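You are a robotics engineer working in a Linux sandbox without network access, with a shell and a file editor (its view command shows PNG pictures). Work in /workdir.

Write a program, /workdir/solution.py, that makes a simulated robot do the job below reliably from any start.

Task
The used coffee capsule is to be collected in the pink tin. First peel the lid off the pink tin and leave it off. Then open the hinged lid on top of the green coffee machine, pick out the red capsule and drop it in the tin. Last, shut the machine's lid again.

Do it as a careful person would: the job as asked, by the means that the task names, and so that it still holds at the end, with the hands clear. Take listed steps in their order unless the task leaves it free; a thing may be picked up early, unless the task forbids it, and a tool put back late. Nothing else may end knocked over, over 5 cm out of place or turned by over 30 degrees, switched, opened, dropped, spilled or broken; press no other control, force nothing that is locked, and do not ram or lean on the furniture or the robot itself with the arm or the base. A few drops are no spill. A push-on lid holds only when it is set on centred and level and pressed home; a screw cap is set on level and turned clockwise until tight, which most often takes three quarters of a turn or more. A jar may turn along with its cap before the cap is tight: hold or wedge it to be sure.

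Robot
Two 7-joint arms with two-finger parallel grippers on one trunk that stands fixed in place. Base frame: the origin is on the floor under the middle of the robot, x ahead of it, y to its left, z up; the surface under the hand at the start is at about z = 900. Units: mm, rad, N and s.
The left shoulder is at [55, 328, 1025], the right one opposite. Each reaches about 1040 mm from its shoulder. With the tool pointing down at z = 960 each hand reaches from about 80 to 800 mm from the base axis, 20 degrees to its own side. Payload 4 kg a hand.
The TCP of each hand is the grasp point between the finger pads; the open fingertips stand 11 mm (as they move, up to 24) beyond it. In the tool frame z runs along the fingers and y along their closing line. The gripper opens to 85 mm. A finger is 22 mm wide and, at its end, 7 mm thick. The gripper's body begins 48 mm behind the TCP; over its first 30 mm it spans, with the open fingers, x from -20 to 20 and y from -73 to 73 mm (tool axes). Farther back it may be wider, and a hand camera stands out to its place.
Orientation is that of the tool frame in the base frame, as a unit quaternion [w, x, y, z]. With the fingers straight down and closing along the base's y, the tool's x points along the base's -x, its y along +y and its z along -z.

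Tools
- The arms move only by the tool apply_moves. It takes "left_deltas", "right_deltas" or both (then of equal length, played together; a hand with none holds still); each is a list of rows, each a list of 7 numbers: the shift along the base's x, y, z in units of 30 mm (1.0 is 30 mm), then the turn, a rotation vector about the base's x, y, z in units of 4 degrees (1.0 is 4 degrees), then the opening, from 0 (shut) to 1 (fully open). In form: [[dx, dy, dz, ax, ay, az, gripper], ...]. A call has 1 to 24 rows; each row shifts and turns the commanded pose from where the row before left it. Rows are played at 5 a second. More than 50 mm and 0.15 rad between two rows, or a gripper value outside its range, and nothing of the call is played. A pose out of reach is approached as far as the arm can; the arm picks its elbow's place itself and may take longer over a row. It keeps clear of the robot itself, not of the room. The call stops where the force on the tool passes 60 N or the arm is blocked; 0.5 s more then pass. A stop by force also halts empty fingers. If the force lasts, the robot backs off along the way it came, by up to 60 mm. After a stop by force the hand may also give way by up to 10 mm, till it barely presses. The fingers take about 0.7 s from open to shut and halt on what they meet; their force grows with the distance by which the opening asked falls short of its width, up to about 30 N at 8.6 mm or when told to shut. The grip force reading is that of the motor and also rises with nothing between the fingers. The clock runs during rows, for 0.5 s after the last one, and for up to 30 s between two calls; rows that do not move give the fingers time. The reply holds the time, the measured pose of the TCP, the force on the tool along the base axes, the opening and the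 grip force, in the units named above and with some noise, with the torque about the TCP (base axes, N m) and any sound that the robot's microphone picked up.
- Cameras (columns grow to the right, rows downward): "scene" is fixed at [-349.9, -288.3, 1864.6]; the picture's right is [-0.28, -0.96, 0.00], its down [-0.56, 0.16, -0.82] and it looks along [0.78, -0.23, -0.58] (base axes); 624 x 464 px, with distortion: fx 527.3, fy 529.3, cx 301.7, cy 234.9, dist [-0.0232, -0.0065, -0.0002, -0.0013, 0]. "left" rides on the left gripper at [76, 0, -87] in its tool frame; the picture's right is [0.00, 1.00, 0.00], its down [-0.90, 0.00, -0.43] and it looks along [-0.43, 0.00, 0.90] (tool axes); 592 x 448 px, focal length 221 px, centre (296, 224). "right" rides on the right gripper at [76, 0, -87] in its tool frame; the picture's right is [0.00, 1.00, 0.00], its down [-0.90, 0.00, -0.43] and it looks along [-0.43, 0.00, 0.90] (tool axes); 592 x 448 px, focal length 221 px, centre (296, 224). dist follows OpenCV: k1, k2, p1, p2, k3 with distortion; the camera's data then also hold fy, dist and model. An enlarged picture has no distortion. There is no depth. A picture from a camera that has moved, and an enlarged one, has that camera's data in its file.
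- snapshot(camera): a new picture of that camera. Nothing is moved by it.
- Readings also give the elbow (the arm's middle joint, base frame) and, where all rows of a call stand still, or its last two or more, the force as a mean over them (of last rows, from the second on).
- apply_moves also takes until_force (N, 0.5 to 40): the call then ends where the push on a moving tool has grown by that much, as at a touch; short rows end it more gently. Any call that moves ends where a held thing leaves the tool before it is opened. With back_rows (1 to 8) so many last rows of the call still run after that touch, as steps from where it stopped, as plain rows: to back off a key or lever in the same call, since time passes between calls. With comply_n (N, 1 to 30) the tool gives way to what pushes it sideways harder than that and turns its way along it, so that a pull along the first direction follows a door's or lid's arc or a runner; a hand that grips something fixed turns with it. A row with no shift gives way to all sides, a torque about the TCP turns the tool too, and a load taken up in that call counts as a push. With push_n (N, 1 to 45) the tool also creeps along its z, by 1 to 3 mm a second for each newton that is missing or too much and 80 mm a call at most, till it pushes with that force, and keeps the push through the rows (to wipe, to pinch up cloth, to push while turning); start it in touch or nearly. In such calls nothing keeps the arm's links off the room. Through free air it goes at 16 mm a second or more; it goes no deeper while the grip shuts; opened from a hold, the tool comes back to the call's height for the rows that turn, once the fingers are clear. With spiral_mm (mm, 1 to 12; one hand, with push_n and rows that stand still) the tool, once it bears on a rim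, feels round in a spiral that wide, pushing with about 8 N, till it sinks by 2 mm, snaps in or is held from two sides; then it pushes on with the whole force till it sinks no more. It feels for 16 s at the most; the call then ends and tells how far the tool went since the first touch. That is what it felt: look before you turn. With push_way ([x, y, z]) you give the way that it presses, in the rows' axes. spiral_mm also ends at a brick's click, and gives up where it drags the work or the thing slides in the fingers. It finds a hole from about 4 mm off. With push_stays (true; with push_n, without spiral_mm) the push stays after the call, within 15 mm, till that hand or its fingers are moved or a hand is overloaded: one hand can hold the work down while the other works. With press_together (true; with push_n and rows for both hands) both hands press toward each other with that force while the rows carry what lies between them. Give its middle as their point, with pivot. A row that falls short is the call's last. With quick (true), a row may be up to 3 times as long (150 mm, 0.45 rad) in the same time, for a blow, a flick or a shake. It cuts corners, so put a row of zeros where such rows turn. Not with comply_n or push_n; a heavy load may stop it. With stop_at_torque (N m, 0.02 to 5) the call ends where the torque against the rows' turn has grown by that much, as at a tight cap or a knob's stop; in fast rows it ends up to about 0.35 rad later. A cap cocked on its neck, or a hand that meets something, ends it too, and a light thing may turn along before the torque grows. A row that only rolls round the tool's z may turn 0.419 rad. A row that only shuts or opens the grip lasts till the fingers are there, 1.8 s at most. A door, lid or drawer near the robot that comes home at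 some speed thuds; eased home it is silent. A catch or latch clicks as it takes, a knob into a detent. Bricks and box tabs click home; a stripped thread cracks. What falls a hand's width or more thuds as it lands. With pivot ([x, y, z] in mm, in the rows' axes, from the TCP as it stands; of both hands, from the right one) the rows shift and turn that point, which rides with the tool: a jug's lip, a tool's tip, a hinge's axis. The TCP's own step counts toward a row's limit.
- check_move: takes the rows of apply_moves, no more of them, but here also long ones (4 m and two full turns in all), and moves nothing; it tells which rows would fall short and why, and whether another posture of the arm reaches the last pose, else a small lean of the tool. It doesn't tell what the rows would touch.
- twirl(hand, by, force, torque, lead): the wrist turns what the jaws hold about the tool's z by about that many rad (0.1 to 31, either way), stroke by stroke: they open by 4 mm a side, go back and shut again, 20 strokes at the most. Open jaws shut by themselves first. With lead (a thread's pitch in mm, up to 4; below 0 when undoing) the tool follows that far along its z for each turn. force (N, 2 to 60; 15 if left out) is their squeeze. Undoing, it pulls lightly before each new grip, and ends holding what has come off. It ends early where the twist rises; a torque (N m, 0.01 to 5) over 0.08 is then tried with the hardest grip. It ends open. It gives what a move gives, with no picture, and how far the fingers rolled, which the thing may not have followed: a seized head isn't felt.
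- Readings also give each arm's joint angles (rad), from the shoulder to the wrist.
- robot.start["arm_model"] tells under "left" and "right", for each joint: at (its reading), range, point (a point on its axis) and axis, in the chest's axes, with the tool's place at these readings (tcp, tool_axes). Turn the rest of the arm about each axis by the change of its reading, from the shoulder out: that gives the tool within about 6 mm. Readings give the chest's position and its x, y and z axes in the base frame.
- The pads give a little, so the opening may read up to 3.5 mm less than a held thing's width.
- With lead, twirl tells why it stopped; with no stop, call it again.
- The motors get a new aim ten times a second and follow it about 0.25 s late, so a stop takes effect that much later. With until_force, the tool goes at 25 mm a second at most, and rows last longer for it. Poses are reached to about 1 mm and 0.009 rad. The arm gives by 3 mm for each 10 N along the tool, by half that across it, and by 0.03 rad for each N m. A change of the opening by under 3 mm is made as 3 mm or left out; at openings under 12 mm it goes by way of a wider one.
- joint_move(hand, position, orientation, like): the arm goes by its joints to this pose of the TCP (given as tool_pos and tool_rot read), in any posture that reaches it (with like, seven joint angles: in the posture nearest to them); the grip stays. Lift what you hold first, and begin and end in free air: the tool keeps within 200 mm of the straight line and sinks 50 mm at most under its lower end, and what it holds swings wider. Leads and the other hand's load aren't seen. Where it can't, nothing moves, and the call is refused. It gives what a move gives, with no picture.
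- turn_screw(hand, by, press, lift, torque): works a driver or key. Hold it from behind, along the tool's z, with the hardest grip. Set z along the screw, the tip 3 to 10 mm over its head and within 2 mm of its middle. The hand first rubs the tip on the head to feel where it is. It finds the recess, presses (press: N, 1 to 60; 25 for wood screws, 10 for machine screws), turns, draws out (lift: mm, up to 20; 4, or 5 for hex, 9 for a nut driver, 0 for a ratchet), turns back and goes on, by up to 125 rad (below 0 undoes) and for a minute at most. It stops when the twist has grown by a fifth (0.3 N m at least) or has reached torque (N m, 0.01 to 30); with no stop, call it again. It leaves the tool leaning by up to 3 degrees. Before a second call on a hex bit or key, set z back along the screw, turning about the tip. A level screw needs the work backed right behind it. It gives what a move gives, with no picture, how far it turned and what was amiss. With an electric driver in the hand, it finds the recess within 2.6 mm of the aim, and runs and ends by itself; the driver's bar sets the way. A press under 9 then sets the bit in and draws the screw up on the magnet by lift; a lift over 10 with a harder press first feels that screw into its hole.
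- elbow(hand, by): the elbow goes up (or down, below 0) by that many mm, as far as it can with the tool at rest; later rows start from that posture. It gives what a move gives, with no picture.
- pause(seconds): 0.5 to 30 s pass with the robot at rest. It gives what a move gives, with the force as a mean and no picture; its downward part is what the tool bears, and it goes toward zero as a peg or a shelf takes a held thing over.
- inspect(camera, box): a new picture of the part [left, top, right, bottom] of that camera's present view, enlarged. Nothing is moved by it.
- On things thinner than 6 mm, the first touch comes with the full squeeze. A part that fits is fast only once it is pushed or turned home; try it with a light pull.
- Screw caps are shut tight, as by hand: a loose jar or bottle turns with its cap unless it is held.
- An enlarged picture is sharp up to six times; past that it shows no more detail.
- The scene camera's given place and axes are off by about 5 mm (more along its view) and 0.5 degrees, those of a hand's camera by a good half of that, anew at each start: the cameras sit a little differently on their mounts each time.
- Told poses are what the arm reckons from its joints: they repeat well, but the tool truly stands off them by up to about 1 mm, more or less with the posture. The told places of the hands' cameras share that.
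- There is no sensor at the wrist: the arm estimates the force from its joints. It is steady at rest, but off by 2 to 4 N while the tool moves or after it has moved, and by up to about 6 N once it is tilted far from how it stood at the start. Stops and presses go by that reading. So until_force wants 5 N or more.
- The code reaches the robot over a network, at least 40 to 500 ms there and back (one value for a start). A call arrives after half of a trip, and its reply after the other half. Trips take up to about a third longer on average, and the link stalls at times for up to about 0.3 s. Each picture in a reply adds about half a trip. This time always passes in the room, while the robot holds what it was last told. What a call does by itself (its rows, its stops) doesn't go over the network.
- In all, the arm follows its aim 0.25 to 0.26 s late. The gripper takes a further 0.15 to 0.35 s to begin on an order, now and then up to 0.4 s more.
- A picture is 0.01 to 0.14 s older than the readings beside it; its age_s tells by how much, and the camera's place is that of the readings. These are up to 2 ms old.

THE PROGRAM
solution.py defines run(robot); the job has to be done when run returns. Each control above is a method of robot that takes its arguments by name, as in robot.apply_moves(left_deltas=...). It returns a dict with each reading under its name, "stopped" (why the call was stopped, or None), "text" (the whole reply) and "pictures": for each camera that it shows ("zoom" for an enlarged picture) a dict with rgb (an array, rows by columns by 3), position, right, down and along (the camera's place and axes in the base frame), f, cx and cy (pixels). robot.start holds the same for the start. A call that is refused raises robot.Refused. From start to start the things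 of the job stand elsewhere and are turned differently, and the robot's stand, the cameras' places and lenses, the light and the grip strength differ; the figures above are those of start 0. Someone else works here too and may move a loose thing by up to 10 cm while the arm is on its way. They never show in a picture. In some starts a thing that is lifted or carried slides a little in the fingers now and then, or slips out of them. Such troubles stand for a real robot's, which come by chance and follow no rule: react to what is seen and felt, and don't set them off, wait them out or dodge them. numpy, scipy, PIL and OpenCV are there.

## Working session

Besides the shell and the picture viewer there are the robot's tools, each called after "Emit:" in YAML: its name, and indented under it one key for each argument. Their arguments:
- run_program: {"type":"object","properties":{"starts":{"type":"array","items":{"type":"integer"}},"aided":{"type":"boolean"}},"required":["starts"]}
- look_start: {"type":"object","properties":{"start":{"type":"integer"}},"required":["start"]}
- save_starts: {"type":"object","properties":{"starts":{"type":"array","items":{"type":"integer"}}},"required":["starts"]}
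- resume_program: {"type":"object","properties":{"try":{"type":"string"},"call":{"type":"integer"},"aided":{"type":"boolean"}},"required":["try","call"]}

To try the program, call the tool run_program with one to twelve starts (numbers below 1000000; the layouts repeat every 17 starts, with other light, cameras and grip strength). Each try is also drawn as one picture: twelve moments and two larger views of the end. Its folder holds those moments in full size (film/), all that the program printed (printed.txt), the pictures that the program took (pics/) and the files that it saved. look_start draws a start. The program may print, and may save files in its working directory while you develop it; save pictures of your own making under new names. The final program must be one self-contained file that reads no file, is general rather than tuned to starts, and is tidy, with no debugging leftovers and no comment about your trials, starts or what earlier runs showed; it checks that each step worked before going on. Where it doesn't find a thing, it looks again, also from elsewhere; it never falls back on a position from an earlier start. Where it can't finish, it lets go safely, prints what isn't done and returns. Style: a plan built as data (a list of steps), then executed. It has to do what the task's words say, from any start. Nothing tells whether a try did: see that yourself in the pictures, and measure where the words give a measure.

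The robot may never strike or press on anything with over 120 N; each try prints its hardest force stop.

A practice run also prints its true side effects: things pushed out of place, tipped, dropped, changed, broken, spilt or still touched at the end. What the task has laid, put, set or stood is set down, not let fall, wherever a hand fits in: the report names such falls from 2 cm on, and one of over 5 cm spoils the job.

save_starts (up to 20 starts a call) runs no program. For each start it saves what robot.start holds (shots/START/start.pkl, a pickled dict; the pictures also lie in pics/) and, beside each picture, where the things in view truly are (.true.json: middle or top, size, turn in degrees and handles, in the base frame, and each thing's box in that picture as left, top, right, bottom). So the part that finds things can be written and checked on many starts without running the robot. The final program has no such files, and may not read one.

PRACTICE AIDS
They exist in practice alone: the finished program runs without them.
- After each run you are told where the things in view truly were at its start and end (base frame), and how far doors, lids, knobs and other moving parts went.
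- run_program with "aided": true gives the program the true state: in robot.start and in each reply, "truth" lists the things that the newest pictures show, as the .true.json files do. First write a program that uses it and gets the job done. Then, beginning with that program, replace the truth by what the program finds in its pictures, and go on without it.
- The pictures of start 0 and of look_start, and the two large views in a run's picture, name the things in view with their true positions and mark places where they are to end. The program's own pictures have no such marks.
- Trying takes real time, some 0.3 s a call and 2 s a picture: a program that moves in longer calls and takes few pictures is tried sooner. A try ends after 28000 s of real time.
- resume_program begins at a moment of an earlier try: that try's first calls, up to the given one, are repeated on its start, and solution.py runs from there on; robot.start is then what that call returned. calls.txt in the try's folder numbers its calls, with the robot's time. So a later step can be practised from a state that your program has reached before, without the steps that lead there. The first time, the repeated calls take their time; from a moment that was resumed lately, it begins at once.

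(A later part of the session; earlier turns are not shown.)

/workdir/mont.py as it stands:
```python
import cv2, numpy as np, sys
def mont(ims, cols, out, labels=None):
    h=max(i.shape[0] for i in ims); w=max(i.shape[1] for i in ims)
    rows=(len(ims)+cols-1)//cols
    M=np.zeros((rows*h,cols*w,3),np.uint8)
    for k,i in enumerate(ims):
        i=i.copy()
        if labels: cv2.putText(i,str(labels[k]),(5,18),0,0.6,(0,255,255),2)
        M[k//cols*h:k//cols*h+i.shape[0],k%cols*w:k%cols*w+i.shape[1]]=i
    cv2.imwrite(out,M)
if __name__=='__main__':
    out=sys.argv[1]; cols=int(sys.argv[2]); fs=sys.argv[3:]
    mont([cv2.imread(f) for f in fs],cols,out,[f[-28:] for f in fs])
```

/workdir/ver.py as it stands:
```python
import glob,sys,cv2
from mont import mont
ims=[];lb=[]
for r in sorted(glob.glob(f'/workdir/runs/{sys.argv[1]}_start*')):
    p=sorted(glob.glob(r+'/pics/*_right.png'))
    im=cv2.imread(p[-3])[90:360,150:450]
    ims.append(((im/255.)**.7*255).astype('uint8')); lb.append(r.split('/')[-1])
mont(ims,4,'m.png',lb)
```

Emit:
run_program:
  starts: [216,217,218,219,220,500018,612345,700001,812007,905554,33333,44444]

```text
start 216: the program ran to its end; ended at 179 s after 87 calls; force stops 0; side effects: none; picture: runs/040_start216/film.png
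truly, at the start (base frame, mm): tea tin middle [412.0, -462.0, 956.0], turned -92.0 degrees; capsule lid middle [777.0, -532.0, 1113.0], turned to -0.0 degrees (shut 0.0, open 95.0); lid middle [412.0, -462.0, 1007.0], turned -92.0 degrees; waste knob middle [518.0, 229.0, 908.0], turned to -0.0 degrees (shut 0.0, open 70.0); teacup middle [253.0, -573.0, 931.0], turned -154.0 degrees; espresso cup middle [329.0, -697.0, 928.0], turned -144.0 degrees
truly, at the end (base frame, mm): tea tin middle [412.0, -462.0, 956.0], turned -92.0 degrees; capsule lid middle [777.0, -532.0, 1113.0], turned to -0.0 degrees (shut 0.0, open 95.0); cup stand middle [739.0, -492.0, 920.0], turned -137.0 degrees; kitchen roll middle [917.0, -437.0, 1040.0], turned -90.0 degrees; waste knob middle [518.0, 229.0, 908.0], turned to -0.0 degrees (shut 0.0, open 70.0); large cup button middle [854.0, -633.0, 1130.0], slid to -0.0 (shut 0.0, open 2.0); small cup button middle [872.0, -616.0, 1130.0], slid to -0.0 (shut 0.0, open 2.0); coffee machine middle [835.0, -595.0, 1014.0], turned -137.0 degrees; small white pot middle [761.0, -562.0, 1445.0], turned -90.0 degrees; charger cord middle [964.0, -504.0, 1079.0]; slatted wooden block middle [953.0, -283.0, 1031.0], turned -91.0 degrees; sweetener box middle [816.0, -559.0, 1451.0], turned -165.0 degrees; honey jar middle [713.0, -615.0, 1471.0], turned -145.0 degrees; kitchen roll holder middle [917.0, -437.0, 1064.0], turned -104.0 degrees; small cream jug middle [868.0, -540.0, 1455.0], turned -118.0 degrees; ristretto coffee capsule middle [816.0, -559.0, 1482.0], turned -90.0 degrees
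truly, parts that move: capsule lid turns from 0 (shut) to 95 (open) degrees: -0 at the start, -0 to 95 on the way, -0 at the end; waste knob turns from 0 (shut) to 70 (open) degrees: -0 at the start, -0 to -0 on the way, -0 at the end; frother button slides from 0 (shut) to 2 (open) mm: -0 at the start, -0 to -0 on the way, -0 at the end; small cup button slides from 0 (shut) to 2 (open) mm: -0 at the start, -0 to -0 on the way, -0 at the end; large cup button slides from 0 (shut) to 2 (open) mm: -0 at the start, -0 to -0 on the way, -0 at the end
Done: the capsule is in the open tin and the machine's lid is shut.

start 217: the program ran to its end; ended at 167 s after 89 calls; force stops 0; side effects: none; picture: runs/040_start217/film.png
truly, at the start (base frame, mm): tea tin middle [123.0, -521.0, 956.0], turned -104.0 degrees; capsule lid middle [777.0, -532.0, 1113.0], turned to -0.0 degrees (shut 0.0, open 95.0); lid middle [123.0, -521.0, 1007.0], turned -104.0 degrees; saucer middle [57.0, -737.0, 910.0], turned -164.0 degrees; teacup middle [204.0, -707.0, 931.0], turned -154.0 degrees; waste knob middle [518.0, 229.0, 908.0], turned to -0.0 degrees (shut 0.0, open 70.0); mild roast coffee capsule middle [87.0, -883.0, 913.0], turned -90.0 degrees; espresso cup middle [189.0, -877.0, 928.0], turned 166.0 degrees; dark roast coffee capsule middle [28.0, -899.0, 913.0], turned -90.0 degrees; espresso cup middle [281.0, -831.0, 928.0], turned -144.0 degrees; decaf coffee capsule middle [-32.0, -916.0, 913.0], turned -90.0 degrees; mild roast coffee capsule middle [104.0, -942.0, 913.0], turned -90.0 degrees; dark roast coffee capsule middle [44.0, -959.0, 913.0], turned -90.0 degrees; ramekin middle [260.0, -767.0, 1456.0], turned -165.0 degrees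; decaf coffee capsule middle [-16.0, -976.0, 913.0], turned -90.0 degrees
truly, at the end (base frame, mm): tea tin middle [122.0, -521.0, 956.0], turned -121.0 degrees; capsule lid middle [777.0, -532.0, 1113.0], turned to -0.0 degrees (shut 0.0, open 95.0);  coffee capsule middle [127.0, -524.0, 917.0], turned -66.0 degrees; cup stand middle [739.0, -492.0, 920.0], turned -137.0 degrees; kitchen roll middle [917.0, -437.0, 1040.0], turned -90.0 degrees; waste knob middle [518.0, 229.0, 908.0], turned to -0.0 degrees (shut 0.0, open 70.0); small cup button middle [872.0, -616.0, 1130.0], slid to -0.0 (shut 0.0, open 2.0); large cup button middle [854.0, -633.0, 1130.0], slid to -0.0 (shut 0.0, open 2.0); coffee machine middle [835.0, -594.0, 1014.0], turned -137.0 degrees; small white pot middle [761.0, -562.0, 1445.0], turned -90.0 degrees; charger cord middle [964.0, -504.0, 1079.0]; slatted wooden block middle [953.0, -283.0, 1031.0], turned -91.0 degrees; sweetener box middle [816.0, -559.0, 1451.0], turned -165.0 degrees; honey jar middle [713.0, -615.0, 1471.0], turned -145.0 degrees; kitchen roll holder middle [917.0, -437.0, 1064.0], turned -104.0 degrees; small cream jug middle [868.0, -540.0, 1455.0], turned -118.0 degrees
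truly, parts that move: capsule lid turns from 0 (shut) to 95 (open) degrees: -0 at the start, -0 to 94.7 on the way, -0 at the end; waste knob turns from 0 (shut) to 70 (open) degrees: -0 at the start, -0 to -0 on the way, -0 at the end; large cup button slides from 0 (shut) to 2 (open) mm: -0 at the start, -0 to -0 on the way, -0 at the end; small cup button slides from 0 (shut) to 2 (open) mm: -0 at the start, -0 to -0 on the way, -0 at the end; frother button slides from 0 (shut) to 2 (open) mm: -0 at the start, -0 to -0 on the way, -0 at the end
Done: the capsule is in the open tin and the machine's lid is shut.

start 218: the program ran to its end; ended at 245 s after 120 calls; force stops 0; side effects: none; picture: runs/040_start218/film.png
truly, at the start (base frame, mm): tea tin middle [413.0, -470.0, 956.0], turned 43.0 degrees; capsule lid middle [777.0, -532.0, 1113.0], turned to -0.0 degrees (shut 0.0, open 95.0); lid middle [413.0, -470.0, 1007.0], turned 43.0 degrees; waste knob middle [518.0, 229.0, 908.0], turned to -0.0 degrees (shut 0.0, open 70.0); teacup middle [362.0, -707.0, 931.0], turned -154.0 degrees
truly, at the end (base frame, mm): tea tin middle [413.0, -474.0, 956.0], turned 27.0 degrees; capsule lid middle [777.0, -532.0, 1113.0], turned to -0.0 degrees (shut 0.0, open 95.0); cup stand middle [739.0, -492.0, 920.0], turned -137.0 degrees; kitchen roll middle [917.0, -437.0, 1040.0], turned -90.0 degrees; waste knob middle [518.0, 229.0, 908.0], turned to -0.0 degrees (shut 0.0, open 70.0); large cup button middle [854.0, -633.0, 1130.0], slid to -0.0 (shut 0.0, open 2.0); small cup button middle [872.0, -616.0, 1130.0], slid to -0.0 (shut 0.0, open 2.0); coffee machine middle [835.0, -595.0, 1014.0], turned -137.0 degrees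; small white pot middle [761.0, -562.0, 1445.0], turned -90.0 degrees; charger cord middle [964.0, -504.0, 1079.0]; slatted wooden block middle [953.0, -283.0, 1031.0], turned -91.0 degrees; sweetener box middle [816.0, -559.0, 1451.0], turned -165.0 degrees; honey jar middle [713.0, -615.0, 1471.0], turned -145.0 degrees; small cream jug middle [868.0, -540.0, 1455.0], turned -118.0 degrees; kitchen roll holder middle [917.0, -437.0, 1064.0], turned -104.0 degrees; ristretto coffee capsule middle [816.0, -559.0, 1482.0], turned -90.0 degrees
truly, parts that move: capsule lid turns from 0 (shut) to 95 (open) degrees: -0 at the start, -0 to 95 on the way, -0 at the end; waste knob turns from 0 (shut) to 70 (open) degrees: -0 at the start, -0 to -0 on the way, -0 at the end; frother button slides from 0 (shut) to 2 (open) mm: -0 at the start, -0 to -0 on the way, -0 at the end; large cup button slides from 0 (shut) to 2 (open) mm: -0 at the start, -0 to -0 on the way, -0 at the end; small cup button slides from 0 (shut) to 2 (open) mm: -0 at the start, -0 to -0 on the way, -0 at the end
Could not carry the capsule to the tin: stopped in row 9 (right hand): the held thing left the tool; the commanded pose is now the measured one
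Done: the capsule is in the open tin and the machine's lid is shut.

start 219: the program ran to its end; ended at 165 s after 87 calls; force stops 0; side effects: none; picture: runs/040_start219/film.png
truly, at the start (base frame, mm): tea tin middle [418.0, -453.0, 956.0], turned -143.0 degrees; capsule lid middle [777.0, -532.0, 1113.0], turned to -0.0 degrees (shut 0.0, open 95.0); lid middle [418.0, -453.0, 1007.0], turned -143.0 degrees; waste knob middle [518.0, 229.0, 908.0], turned to -0.0 degrees (shut 0.0, open 70.0)
truly, at the end (base frame, mm): tea tin middle [418.0, -453.0, 956.0], turned -143.0 degrees; capsule lid middle [777.0, -532.0, 1113.0], turned to -0.0 degrees (shut 0.0, open 95.0); cup stand middle [739.0, -492.0, 920.0], turned -137.0 degrees; kitchen roll middle [917.0, -437.0, 1040.0], turned -90.0 degrees; waste knob middle [518.0, 229.0, 908.0], turned to -0.0 degrees (shut 0.0, open 70.0); large cup button middle [854.0, -633.0, 1130.0], slid to -0.0 (shut 0.0, open 2.0); small cup button middle [872.0, -616.0, 1130.0], slid to -0.0 (shut 0.0, open 2.0); coffee machine middle [835.0, -595.0, 1014.0], turned -137.0 degrees; small white pot middle [761.0, -562.0, 1445.0], turned -90.0 degrees; charger cord middle [964.0, -504.0, 1079.0]; slatted wooden block middle [953.0, -283.0, 1031.0], turned -91.0 degrees; sweetener box middle [816.0, -559.0, 1451.0], turned -165.0 degrees; honey jar middle [713.0, -615.0, 1471.0], turned -145.0 degrees; kitchen roll holder middle [917.0, -437.0, 1064.0], turned -104.0 degrees; small cream jug middle [868.0, -540.0, 1455.0], turned -118.0 degrees; ristretto coffee capsule middle [816.0, -559.0, 1482.0], turned -90.0 degrees
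truly, parts that move: capsule lid turns from 0 (shut) to 95 (open) degrees: -0 at the start, -0 to 95 on the way, -0 at the end; waste knob turns from 0 (shut) to 70 (open) degrees: -0 at the start, -0 to -0 on the way, -0 at the end; frother button slides from 0 (shut) to 2 (open) mm: -0 at the start, -0 to -0 on the way, -0 at the end; small cup button slides from 0 (shut) to 2 (open) mm: -0 at the start, -0 to -0 on the way, -0 at the end; large cup button slides from 0 (shut) to 2 (open) mm: -0 at the start, -0 to -0 on the way, -0 at the end
Done: the capsule is in the open tin and the machine's lid is shut.

start 220: the program ran to its end; ended at 172 s after 85 calls; force stops 0; side effects: none; picture: runs/040_start220/film.png
truly, at the start (base frame, mm): tea tin middle [350.0, -464.0, 956.0], turned 118.0 degrees; capsule lid middle [777.0, -532.0, 1113.0], turned to -0.0 degrees (shut 0.0, open 95.0); lid middle [350.0, -464.0, 1007.0], turned 118.0 degrees; waste knob middle [518.0, 229.0, 908.0], turned to -0.0 degrees (shut 0.0, open 70.0)
truly, at the end (base frame, mm): tea tin middle [350.0, -464.0, 956.0], turned 118.0 degrees; capsule lid middle [777.0, -532.0, 1113.0], turned to -0.0 degrees (shut 0.0, open 95.0);  coffee capsule middle [347.0, -454.0, 917.0], turned 144.0 degrees; cup stand middle [739.0, -492.0, 920.0], turned -137.0 degrees; kitchen roll middle [917.0, -437.0, 1040.0], turned -90.0 degrees; waste knob middle [518.0, 229.0, 908.0], turned to -0.0 degrees (shut 0.0, open 70.0); small cup button middle [872.0, -616.0, 1130.0], slid to -0.0 (shut 0.0, open 2.0); large cup button middle [854.0, -633.0, 1130.0], slid to -0.0 (shut 0.0, open 2.0); coffee machine middle [835.0, -595.0, 1014.0], turned -137.0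 degrees; small white pot middle [761.0, -562.0, 1445.0], turned -90.0 degrees; charger cord middle [964.0, -504.0, 1079.0]; slatted wooden block middle [953.0, -283.0, 1031.0], turned -91.0 degrees; sweetener box middle [816.0, -559.0, 1451.0], turned -165.0 degrees; honey jar middle [713.0, -615.0, 1471.0], turned -145.0 degrees; kitchen roll holder middle [917.0, -437.0, 1064.0], turned -104.0 degrees; small cream jug middle [868.0, -540.0, 1455.0], turned -118.0 degrees
truly, parts that move: capsule lid turns from 0 (shut) to 95 (open) degrees: -0 at the start, -0 to 94.9 on the way, -0 at the end; waste knob turns from 0 (shut) to 70 (open) degrees: -0 at the start, -0 to -0 on the way, -0 at the end; frother button slides from 0 (shut) to 2 (open) mm: -0 at the start, -0 to -0 on the way, -0 at the end; small cup button slides from 0 (shut) to 2 (open) mm: -0 at the start, -0 to -0 on the way, -0 at the end; large cup button slides from 0 (shut) to 2 (open) mm: -0 at the start, -0 to -0 on the way, -0 at the end
Done: the capsule is in the open tin and the machine's lid is shut.

start 500018: the program ran to its end; ended at 175 s after 91 calls; force stops 0; side effects: none; picture: runs/040_start500018/film.png
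truly, at the start (base frame, mm): tea tin middle [413.0, -470.0, 956.0], turned 43.0 degrees; capsule lid middle [777.0, -532.0, 1113.0], turned to -0.0 degrees (shut 0.0, open 95.0); saucer middle [215.0, -737.0, 910.0], turned -164.0 degrees; waste knob middle [518.0, 229.0, 908.0], turned to -0.0 degrees (shut 0.0, open 70.0); teacup middle [362.0, -707.0, 931.0], turned -154.0 degrees; mild roast coffee capsule middle [245.0, -883.0, 913.0], turned -90.0 degrees; dark roast coffee capsule middle [185.0, -899.0, 913.0], turned -90.0 degrees; lid middle [413.0, -470.0, 1007.0], turned 43.0 degrees; decaf coffee capsule middle [125.0, -916.0, 913.0], turned -90.0 degrees; ramekin middle [260.0, -767.0, 1456.0], turned -165.0 degrees; espresso cup middle [346.0, -877.0, 928.0], turned 166.0 degrees; mild roast coffee capsule middle [261.0, -942.0, 913.0], turned -90.0 degrees; dark roast coffee capsule middle [201.0, -959.0, 913.0], turned -90.0 degrees; espresso cup middle [438.0, -831.0, 928.0], turned -144.0 degrees; decaf coffee capsule middle [142.0, -976.0, 913.0], turned -90.0 degrees; strawberry jam jar middle [368.0, -748.0, 1484.0], turned -165.0 degrees
truly, at the end (base frame, mm): tea tin middle [414.0, -469.0, 956.0], turned 28.0 degrees; capsule lid middle [777.0, -532.0, 1113.0], turned to -0.0 degrees (shut 0.0, open 95.0); cup stand middle [739.0, -492.0, 920.0], turned -137.0 degrees; kitchen roll middle [917.0, -437.0, 1040.0], turned -90.0 degrees; waste knob middle [518.0, 229.0, 908.0], turned to -0.0 degrees (shut 0.0, open 70.0); small cup button middle [872.0, -616.0, 1130.0], slid to -0.0 (shut 0.0, open 2.0); large cup button middle [854.0, -633.0, 1130.0], slid to -0.0 (shut 0.0, open 2.0); coffee machine middle [835.0, -595.0, 1014.0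], turned -137.0 degrees; small white pot middle [761.0, -562.0, 1445.0], turned -90.0 degrees; charger cord middle [964.0, -504.0, 1079.0]; slatted wooden block middle [953.0, -283.0, 1031.0], turned -91.0 degrees; sweetener box middle [816.0, -559.0, 1451.0], turned -165.0 degrees; honey jar middle [713.0, -615.0, 1471.0], turned -145.0 degrees; kitchen roll holder middle [917.0, -437.0, 1064.0], turned -104.0 degrees; small cream jug middle [868.0, -540.0, 1455.0], turned -118.0 degrees; ristretto coffee capsule middle [816.0, -559.0, 1482.0], turned -90.0 degrees
truly, parts that move: capsule lid turns from 0 (shut) to 95 (open) degrees: -0 at the start, -0 to 95 on the way, -0 at the end; waste knob turns from 0 (shut) to 70 (open) degrees: -0 at the start, -0 to -0 on the way, -0 at the end; frother button slides from 0 (shut) to 2 (open) mm: -0 at the start, -0 to -0 on the way, -0 at the end; small cup button slides from 0 (shut) to 2 (open) mm: -0 at the start, -0 to -0 on the way, -0 at the end; large cup button slides from 0 (shut) to 2 (open) mm: -0 at the start, -0 to -0 on the way, -0 at the end
Done: the capsule is in the open tin and the machine's lid is shut.

start 612345: the program ran to its end; ended at 179 s after 91 calls; force stops 0; side effects: none; picture: runs/040_start612345/film.png
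truly, at the start (base frame, mm): tea tin middle [438.0, -554.0, 956.0], turned 44.0 degrees; capsule lid middle [777.0, -532.0, 1113.0], turned to -0.0 degrees (shut 0.0, open 95.0); saucer middle [215.0, -737.0, 910.0], turned -164.0 degrees; waste knob middle [518.0, 229.0, 908.0], turned to -0.0 degrees (shut 0.0, open 70.0); teacup middle [362.0, -707.0, 931.0], turned -154.0 degrees; lid middle [438.0, -554.0, 1007.0], turned 44.0 degrees; mild roast coffee capsule middle [245.0, -883.0, 913.0], turned -90.0 degrees; dark roast coffee capsule middle [185.0, -899.0, 913.0], turned -90.0 degrees; decaf coffee capsule middle [125.0, -916.0, 913.0], turned -90.0 degrees; espresso cup middle [347.0, -877.0, 928.0], turned 166.0 degrees; mild roast coffee capsule middle [261.0, -942.0, 913.0], turned -90.0 degrees; dark roast coffee capsule middle [202.0, -959.0, 913.0], turned -90.0 degrees; espresso cup middle [438.0, -831.0, 928.0], turned -144.0 degrees; decaf coffee capsule middle [142.0, -976.0, 913.0], turned -90.0 degrees
truly, at the end (base frame, mm): tea tin middle [437.0, -554.0, 956.0], turned 29.0 degrees; capsule lid middle [777.0, -532.0, 1113.0], turned to -0.0 degrees (shut 0.0, open 95.0);  coffee capsule middle [446.0, -545.0, 917.0], turned 149.0 degrees; cup stand middle [739.0, -492.0, 920.0], turned -137.0 degrees; kitchen roll middle [917.0, -437.0, 1040.0], turned -90.0 degrees; large cup button middle [854.0, -633.0, 1130.0], slid to -0.0 (shut 0.0, open 2.0); small cup button middle [872.0, -616.0, 1130.0], slid to -0.0 (shut 0.0, open 2.0); waste knob middle [518.0, 229.0, 908.0], turned to -0.0 degrees (shut 0.0, open 70.0); coffee machine middle [835.0, -595.0, 1014.0], turned -137.0 degrees; small white pot middle [761.0, -562.0, 1445.0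], turned -90.0 degrees; charger cord middle [964.0, -504.0, 1079.0]; slatted wooden block middle [953.0, -283.0, 1031.0], turned -91.0 degrees; sweetener box middle [816.0, -559.0, 1451.0], turned -165.0 degrees; honey jar middle [713.0, -615.0, 1471.0], turned -145.0 degrees; kitchen roll holder middle [917.0, -437.0, 1064.0], turned -104.0 degrees; small cream jug middle [868.0, -540.0, 1455.0], turned -118.0 degrees
truly, parts that move: capsule lid turns from 0 (shut) to 95 (open) degrees: -0 at the start, -0 to 95 on the way, -0 at the end; waste knob turns from 0 (shut) to 70 (open) degrees: -0 at the start, -0 to -0 on the way, -0 at the end; frother button slides from 0 (shut) to 2 (open) mm: -0 at the start, -0 to -0 on the way, -0 at the end; small cup button slides from 0 (shut) to 2 (open) mm: -0 at the start, -0 to -0 on the way, -0 at the end; large cup button slides from 0 (shut) to 2 (open) mm: -0 at the start, -0 to -0 on the way, -0 at the end
Done: the capsule is in the open tin and the machine's lid is shut.

start 700001: the program ran to its end; ended at 162 s after 85 calls; force stops 0; side effects: none; picture: runs/040_start700001/film.png
truly, at the start (base frame, mm): tea tin middle [356.0, -520.0, 956.0], turned -159.0 degrees; capsule lid middle [777.0, -532.0, 1113.0], turned to -0.0 degrees (shut 0.0, open 95.0); lid middle [356.0, -520.0, 1007.0], turned -159.0 degrees; waste knob middle [518.0, 229.0, 908.0], turned to -0.0 degrees (shut 0.0, open 70.0); teacup middle [253.0, -663.0, 931.0], turned -154.0 degrees
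truly, at the end (base frame, mm): tea tin middle [357.0, -520.0, 956.0], turned -159.0 degrees; capsule lid middle [777.0, -532.0, 1113.0], turned to -0.0 degrees (shut 0.0, open 95.0); cup stand middle [739.0, -492.0, 920.0], turned -137.0 degrees; lid middle [502.0, -432.0, 909.0], turned -159.0 degrees; kitchen roll middle [917.0, -437.0, 1040.0], turned -90.0 degrees; waste knob middle [518.0, 229.0, 908.0], turned to -0.0 degrees (shut 0.0, open 70.0); large cup button middle [854.0, -633.0, 1130.0], slid to -0.0 (shut 0.0, open 2.0); small cup button middle [872.0, -616.0, 1130.0], slid to -0.0 (shut 0.0, open 2.0); coffee machine middle [835.0, -595.0, 1014.0], turned -137.0 degrees; small white pot middle [761.0, -562.0, 1445.0], turned -90.0 degrees; charger cord middle [964.0, -504.0, 1079.0]; slatted wooden block middle [953.0, -283.0, 1031.0], turned -91.0 degrees; sweetener box middle [816.0, -559.0, 1451.0], turned -165.0 degrees; honey jar middle [713.0, -615.0, 1471.0], turned -145.0 degrees; kitchen roll holder middle [917.0, -437.0, 1064.0], turned -104.0 degrees; small cream jug middle [868.0, -540.0, 1455.0], turned -118.0 degrees
truly, parts that move: capsule lid turns from 0 (shut) to 95 (open) degrees: -0 at the start, -0 to 95 on the way, -0 at the end; waste knob turns from 0 (shut) to 70 (open) degrees: -0 at the start, -0 to -0 on the way, -0 at the end; small cup button slides from 0 (shut) to 2 (open) mm: -0 at the start, -0 to -0 on the way, -0 at the end; large cup button slides from 0 (shut) to 2 (open) mm: -0 at the start, -0 to -0 on the way, -0 at the end; frother button slides from 0 (shut) to 2 (open) mm: -0 at the start, -0 to -0 on the way, -0 at the end
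Done: the capsule is in the open tin and the machine's lid is shut.

start 812007: the program ran to its end; ended at 174 s after 85 calls; force stops 0; side effects: none; picture: runs/040_start812007/film.png
truly, at the start (base frame, mm): tea tin middle [254.0, -440.0, 956.0], turned -97.0 degrees; capsule lid middle [777.0, -532.0, 1113.0], turned to -0.0 degrees (shut 0.0, open 95.0); lid middle [254.0, -440.0, 1007.0], turned -97.0 degrees; waste knob middle [518.0, 229.0, 908.0], turned to -0.0 degrees (shut 0.0, open 70.0); teacup middle [253.0, -566.0, 931.0], turned -154.0 degrees; espresso cup middle [329.0, -690.0, 928.0], turned -144.0 degrees; saucer middle [106.0, -597.0, 910.0], turned -164.0 degrees
truly, at the end (base frame, mm): tea tin middle [253.0, -440.0, 956.0], turned -97.0 degrees; capsule lid middle [777.0, -532.0, 1113.0], turned to -0.0 degrees (shut 0.0, open 95.0); cup stand middle [739.0, -492.0, 920.0], turned -137.0 degrees; kitchen roll middle [917.0, -437.0, 1040.0], turned -90.0 degrees; waste knob middle [518.0, 229.0, 908.0], turned to -0.0 degrees (shut 0.0, open 70.0); small cup button middle [872.0, -616.0, 1130.0], slid to -0.0 (shut 0.0, open 2.0); large cup button middle [854.0, -633.0, 1130.0], slid to -0.0 (shut 0.0, open 2.0); coffee machine middle [835.0, -595.0, 1014.0], turned -137.0 degrees; small white pot middle [761.0, -562.0, 1445.0], turned -90.0 degrees; charger cord middle [964.0, -504.0, 1079.0]; slatted wooden block middle [953.0, -283.0, 1031.0], turned -91.0 degrees; sweetener box middle [816.0, -559.0, 1451.0], turned -165.0 degrees; lid middle [415.0, -484.0, 909.0], turned -97.0 degrees; honey jar middle [713.0, -615.0, 1471.0], turned -145.0 degrees; small cream jug middle [868.0, -540.0,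 1455.0], turned -118.0 degrees; kitchen roll holder middle [917.0, -437.0, 1064.0], turned -104.0 degrees
truly, parts that move: capsule lid turns from 0 (shut) to 95 (open) degrees: -0 at the start, -0 to 94.9 on the way, -0 at the end; waste knob turns from 0 (shut) to 70 (open) degrees: -0 at the start, -0 to -0 on the way, -0 at the end; large cup button slides from 0 (shut) to 2 (open) mm: -0 at the start, -0 to -0 on the way, -0 at the end; small cup button slides from 0 (shut) to 2 (open) mm: -0 at the start, -0 to -0 on the way, -0 at the end; frother button slides from 0 (shut) to 2 (open) mm: -0 at the start, -0 to -0 on the way, -0 at the end
Done: the capsule is in the open tin and the machine's lid is shut.

start 905554: the program ran to its end; ended at 192 s after 88 calls; force stops 0; side effects: none; picture: runs/040_start905554/film.png
truly, at the start (base frame, mm): tea tin middle [418.0, -453.0, 956.0], turned -143.0 degrees; capsule lid middle [777.0, -532.0, 1113.0], turned to -0.0 degrees (shut 0.0, open 95.0); lid middle [418.0, -453.0, 1007.0], turned -143.0 degrees; waste knob middle [518.0, 229.0, 908.0], turned to -0.0 degrees (shut 0.0, open 70.0)
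truly, at the end (base frame, mm): tea tin middle [419.0, -454.0, 956.0], turned -143.0 degrees; capsule lid middle [777.0, -532.0, 1113.0], turned to -0.0 degrees (shut 0.0, open 95.0); cup stand middle [739.0, -492.0, 920.0], turned -137.0 degrees; kitchen roll middle [917.0, -437.0, 1040.0], turned -90.0 degrees; waste knob middle [518.0, 229.0, 908.0], turned to -0.0 degrees (shut 0.0, open 70.0); large cup button middle [854.0, -633.0, 1130.0], slid to -0.0 (shut 0.0, open 2.0); small cup button middle [872.0, -616.0, 1130.0], slid to -0.0 (shut 0.0, open 2.0); coffee machine middle [835.0, -595.0, 1014.0], turned -137.0 degrees; small white pot middle [761.0, -562.0, 1445.0], turned -90.0 degrees; charger cord middle [964.0, -504.0, 1079.0]; slatted wooden block middle [953.0, -283.0, 1031.0], turned -91.0 degrees; sweetener box middle [816.0, -559.0, 1451.0], turned -165.0 degrees; honey jar middle [713.0, -615.0, 1471.0], turned -145.0 degrees; kitchen roll holder middle [917.0, -437.0, 1064.0], turned -104.0 degrees; small cream jug middle [868.0, -540.0, 1455.0], turned -118.0 degrees; ristretto coffee capsule middle [816.0, -559.0, 1482.0], turned -90.0 degrees
truly, parts that move: capsule lid turns from 0 (shut) to 95 (open) degrees: -0 at the start, -0 to 94.9 on the way, -0 at the end; waste knob turns from 0 (shut) to 70 (open) degrees: -0 at the start, -0 to -0 on the way, -0 at the end; frother button slides from 0 (shut) to 2 (open) mm: -0 at the start, -0 to -0 on the way, -0 at the end; large cup button slides from 0 (shut) to 2 (open) mm: -0 at the start, -0 to -0 on the way, -0 at the end; small cup button slides from 0 (shut) to 2 (open) mm: -0 at the start, -0 to -0 on the way, -0 at the end
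Done: the capsule is in the open tin and the machine's lid is shut.

start 33333: the program ran to its end; ended at 211 s after 98 calls; force stops 0; side effects: none; picture: runs/040_start33333/film.png
truly, at the start (base frame, mm): tea tin middle [123.0, -521.0, 956.0], turned -104.0 degrees; capsule lid middle [777.0, -532.0, 1113.0], turned to -0.0 degrees (shut 0.0, open 95.0); lid middle [123.0, -521.0, 1007.0], turned -104.0 degrees; teacup middle [204.0, -707.0, 931.0], turned -154.0 degrees; saucer middle [57.0, -737.0, 910.0], turned -164.0 degrees; waste knob middle [518.0, 229.0, 908.0], turned to -0.0 degrees (shut 0.0, open 70.0); espresso cup middle [281.0, -831.0, 928.0], turned -144.0 degrees; espresso cup middle [189.0, -877.0, 928.0], turned 166.0 degrees; mild roast coffee capsule middle [87.0, -883.0, 913.0], turned -90.0 degrees; ramekin middle [260.0, -767.0, 1456.0], turned -165.0 degrees; dark roast coffee capsule middle [28.0, -899.0, 913.0], turned -90.0 degrees; mild roast coffee capsule middle [104.0, -942.0, 913.0], turned -90.0 degrees; decaf coffee capsule middle [-32.0, -916.0, 913.0], turned -90.0 degrees; dark roast coffee capsule middle [44.0, -959.0, 913.0], turned -90.0 degrees; strawberry jam jar middle [368.0, -748.0, 1484.0], turned -165.0 degrees; decaf coffee capsule middle [-16.0, -976.0, 913.0], turned -90.0 degrees
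truly, at the end (base frame, mm): tea tin middle [121.0, -524.0, 956.0], turned -104.0 degrees; capsule lid middle [777.0, -532.0, 1113.0], turned to -0.0 degrees (shut 0.0, open 95.0); cup stand middle [739.0, -492.0, 920.0], turned -137.0 degrees; kitchen roll middle [917.0, -437.0, 1040.0], turned -90.0 degrees; large cup button middle [854.0, -633.0, 1130.0], slid to -0.0 (shut 0.0, open 2.0); small cup button middle [872.0, -616.0, 1130.0], slid to -0.0 (shut 0.0, open 2.0); waste knob middle [518.0, 229.0, 908.0], turned to -0.0 degrees (shut 0.0, open 70.0); coffee machine middle [835.0, -595.0, 1014.0], turned -137.0 degrees; small white pot middle [761.0, -562.0, 1445.0], turned -90.0 degrees; charger cord middle [964.0, -504.0, 1079.0]; slatted wooden block middle [953.0, -283.0, 1031.0], turned -91.0 degrees; sweetener box middle [816.0, -559.0, 1451.0], turned -165.0 degrees; honey jar middle [713.0, -615.0, 1471.0], turned -145.0 degrees; kitchen roll holder middle [917.0, -437.0, 1064.0], turned -104.0 degrees; small cream jug middle [868.0, -540.0, 1455.0], turned -118.0 degrees; ristretto coffee capsule middle [816.0, -559.0, 1482.0], turned -90.0 degrees
truly, parts that move: capsule lid turns from 0 (shut) to 95 (open) degrees: -0 at the start, -0 to 94.8 on the way, -0 at the end; waste knob turns from 0 (shut) to 70 (open) degrees: -0 at the start, -0 to -0 on the way, -0 at the end; frother button slides from 0 (shut) to 2 (open) mm: -0 at the start, -0 to -0 on the way, -0 at the end; small cup button slides from 0 (shut) to 2 (open) mm: -0 at the start, -0 to -0 on the way, -0 at the end; large cup button slides from 0 (shut) to 2 (open) mm: -0 at the start, -0 to -0 on the way, -0 at the end
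Done: the capsule is in the open tin and the machine's lid is shut.

start 44444: the program ran to its end; ended at 194 s after 99 calls; force stops 0; side effects: none; picture: runs/040_start44444/film.png
truly, at the start (base frame, mm): tea tin middle [406.0, -542.0, 956.0], turned -124.0 degrees; capsule lid middle [777.0, -532.0, 1113.0], turned to -0.0 degrees (shut 0.0, open 95.0); lid middle [406.0, -542.0, 1007.0], turned -124.0 degrees; waste knob middle [518.0, 229.0, 908.0], turned to -0.0 degrees (shut 0.0, open 70.0); teacup middle [253.0, -624.0, 931.0], turned -154.0 degrees
truly, at the end (base frame, mm): tea tin middle [407.0, -544.0, 956.0], turned -122.0 degrees; capsule lid middle [777.0, -532.0, 1113.0], turned to -0.0 degrees (shut 0.0, open 95.0); lid middle [510.0, -375.0, 909.0], turned -154.0 degrees; cup stand middle [739.0, -492.0, 920.0], turned -137.0 degrees; kitchen roll middle [917.0, -437.0, 1040.0], turned -90.0 degrees; waste knob middle [518.0, 229.0, 908.0], turned to -0.0 degrees (shut 0.0, open 70.0); large cup button middle [854.0, -633.0, 1130.0], slid to -0.0 (shut 0.0, open 2.0); small cup button middle [872.0, -616.0, 1130.0], slid to -0.0 (shut 0.0, open 2.0); coffee machine middle [835.0, -595.0, 1014.0], turned -137.0 degrees; small white pot middle [761.0, -562.0, 1445.0], turned -90.0 degrees; charger cord middle [964.0, -504.0, 1079.0]; slatted wooden block middle [953.0, -283.0, 1031.0], turned -91.0 degrees; sweetener box middle [816.0, -559.0, 1451.0], turned -165.0 degrees; honey jar middle [713.0, -615.0, 1471.0], turned -145.0 degrees; kitchen roll holder middle [917.0, -437.0, 1064.0], turned -104.0 degrees; small cream jug middle [868.0, -540.0, 1455.0], turned -118.0 degrees
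truly, parts that move: capsule lid turns from 0 (shut) to 95 (open) degrees: -0 at the start, -0 to 94.9 on the way, -0 at the end; waste knob turns from 0 (shut) to 70 (open) degrees: -0 at the start, -0 to -0 on the way, -0 at the end; frother button slides from 0 (shut) to 2 (open) mm: -0 at the start, -0 to -0 on the way, -0 at the end; small cup button slides from 0 (shut) to 2 (open) mm: -0 at the start, -0 to -0 on the way, -0 at the end; large cup button slides from 0 (shut) to 2 (open) mm: -0 at the start, -0 to -0 on the way, -0 at the end
Done: the capsule is in the open tin and the machine's lid is shut.
```

```bash
cd /workdir && python ver.py 040; cp m.png m40.png; cat runs/040_start218/calls.txt | sed -n 62,112p | tr '\n' ';'
```

```text
62 130.5 s snapshot;63 135.7 s apply_moves;64 138.3 s apply_moves;65 140.2 s apply_moves;66 141.2 s apply_moves;67 143.3 s apply_moves;68 145.5 s apply_moves;69 147.7 s apply_moves;70 148.7 s apply_moves;71 151.5 s apply_moves;72 153.1 s apply_moves;73 154.1 s apply_moves;74 156.3 s apply_moves;75 157.3 s apply_moves;76 159.1 s apply_moves;77 160.9 s apply_moves;78 161.9 s joint_move;79 163.1 s apply_moves;80 169.2 s joint_move;81 169.5 s snapshot;82 171.5 s apply_moves;83 173.1 s apply_moves;84 173.4 s snapshot;85 175.7 s apply_moves;86 175.9 s snapshot;87 178.0 s apply_moves;88 178.3 s snapshot;89 181.3 s apply_moves;90 181.6 s snapshot;91 185.6 s apply_moves;92 187.1 s apply_moves;93 187.4 s snapshot;94 192.6 s apply_moves;95 195.0 s apply_moves;96 196.0 s apply_moves;97 197.6 s apply_moves;98 199.8 s apply_moves;99 202.0 s apply_moves;100 203.0 s apply_moves;101 205.3 s apply_moves;102 205.6 s snapshot;103 208.0 s apply_moves;104 209.4 s apply_moves;105 210.7 s apply_moves;106 211.0 s snapshot;107 213.1 s apply_moves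;108 214.9 s apply_moves;109 222.5 s joint_move;110 222.8 s snapshot;111 225.8 s apply_moves;112 227.2 s apply_moves;
```

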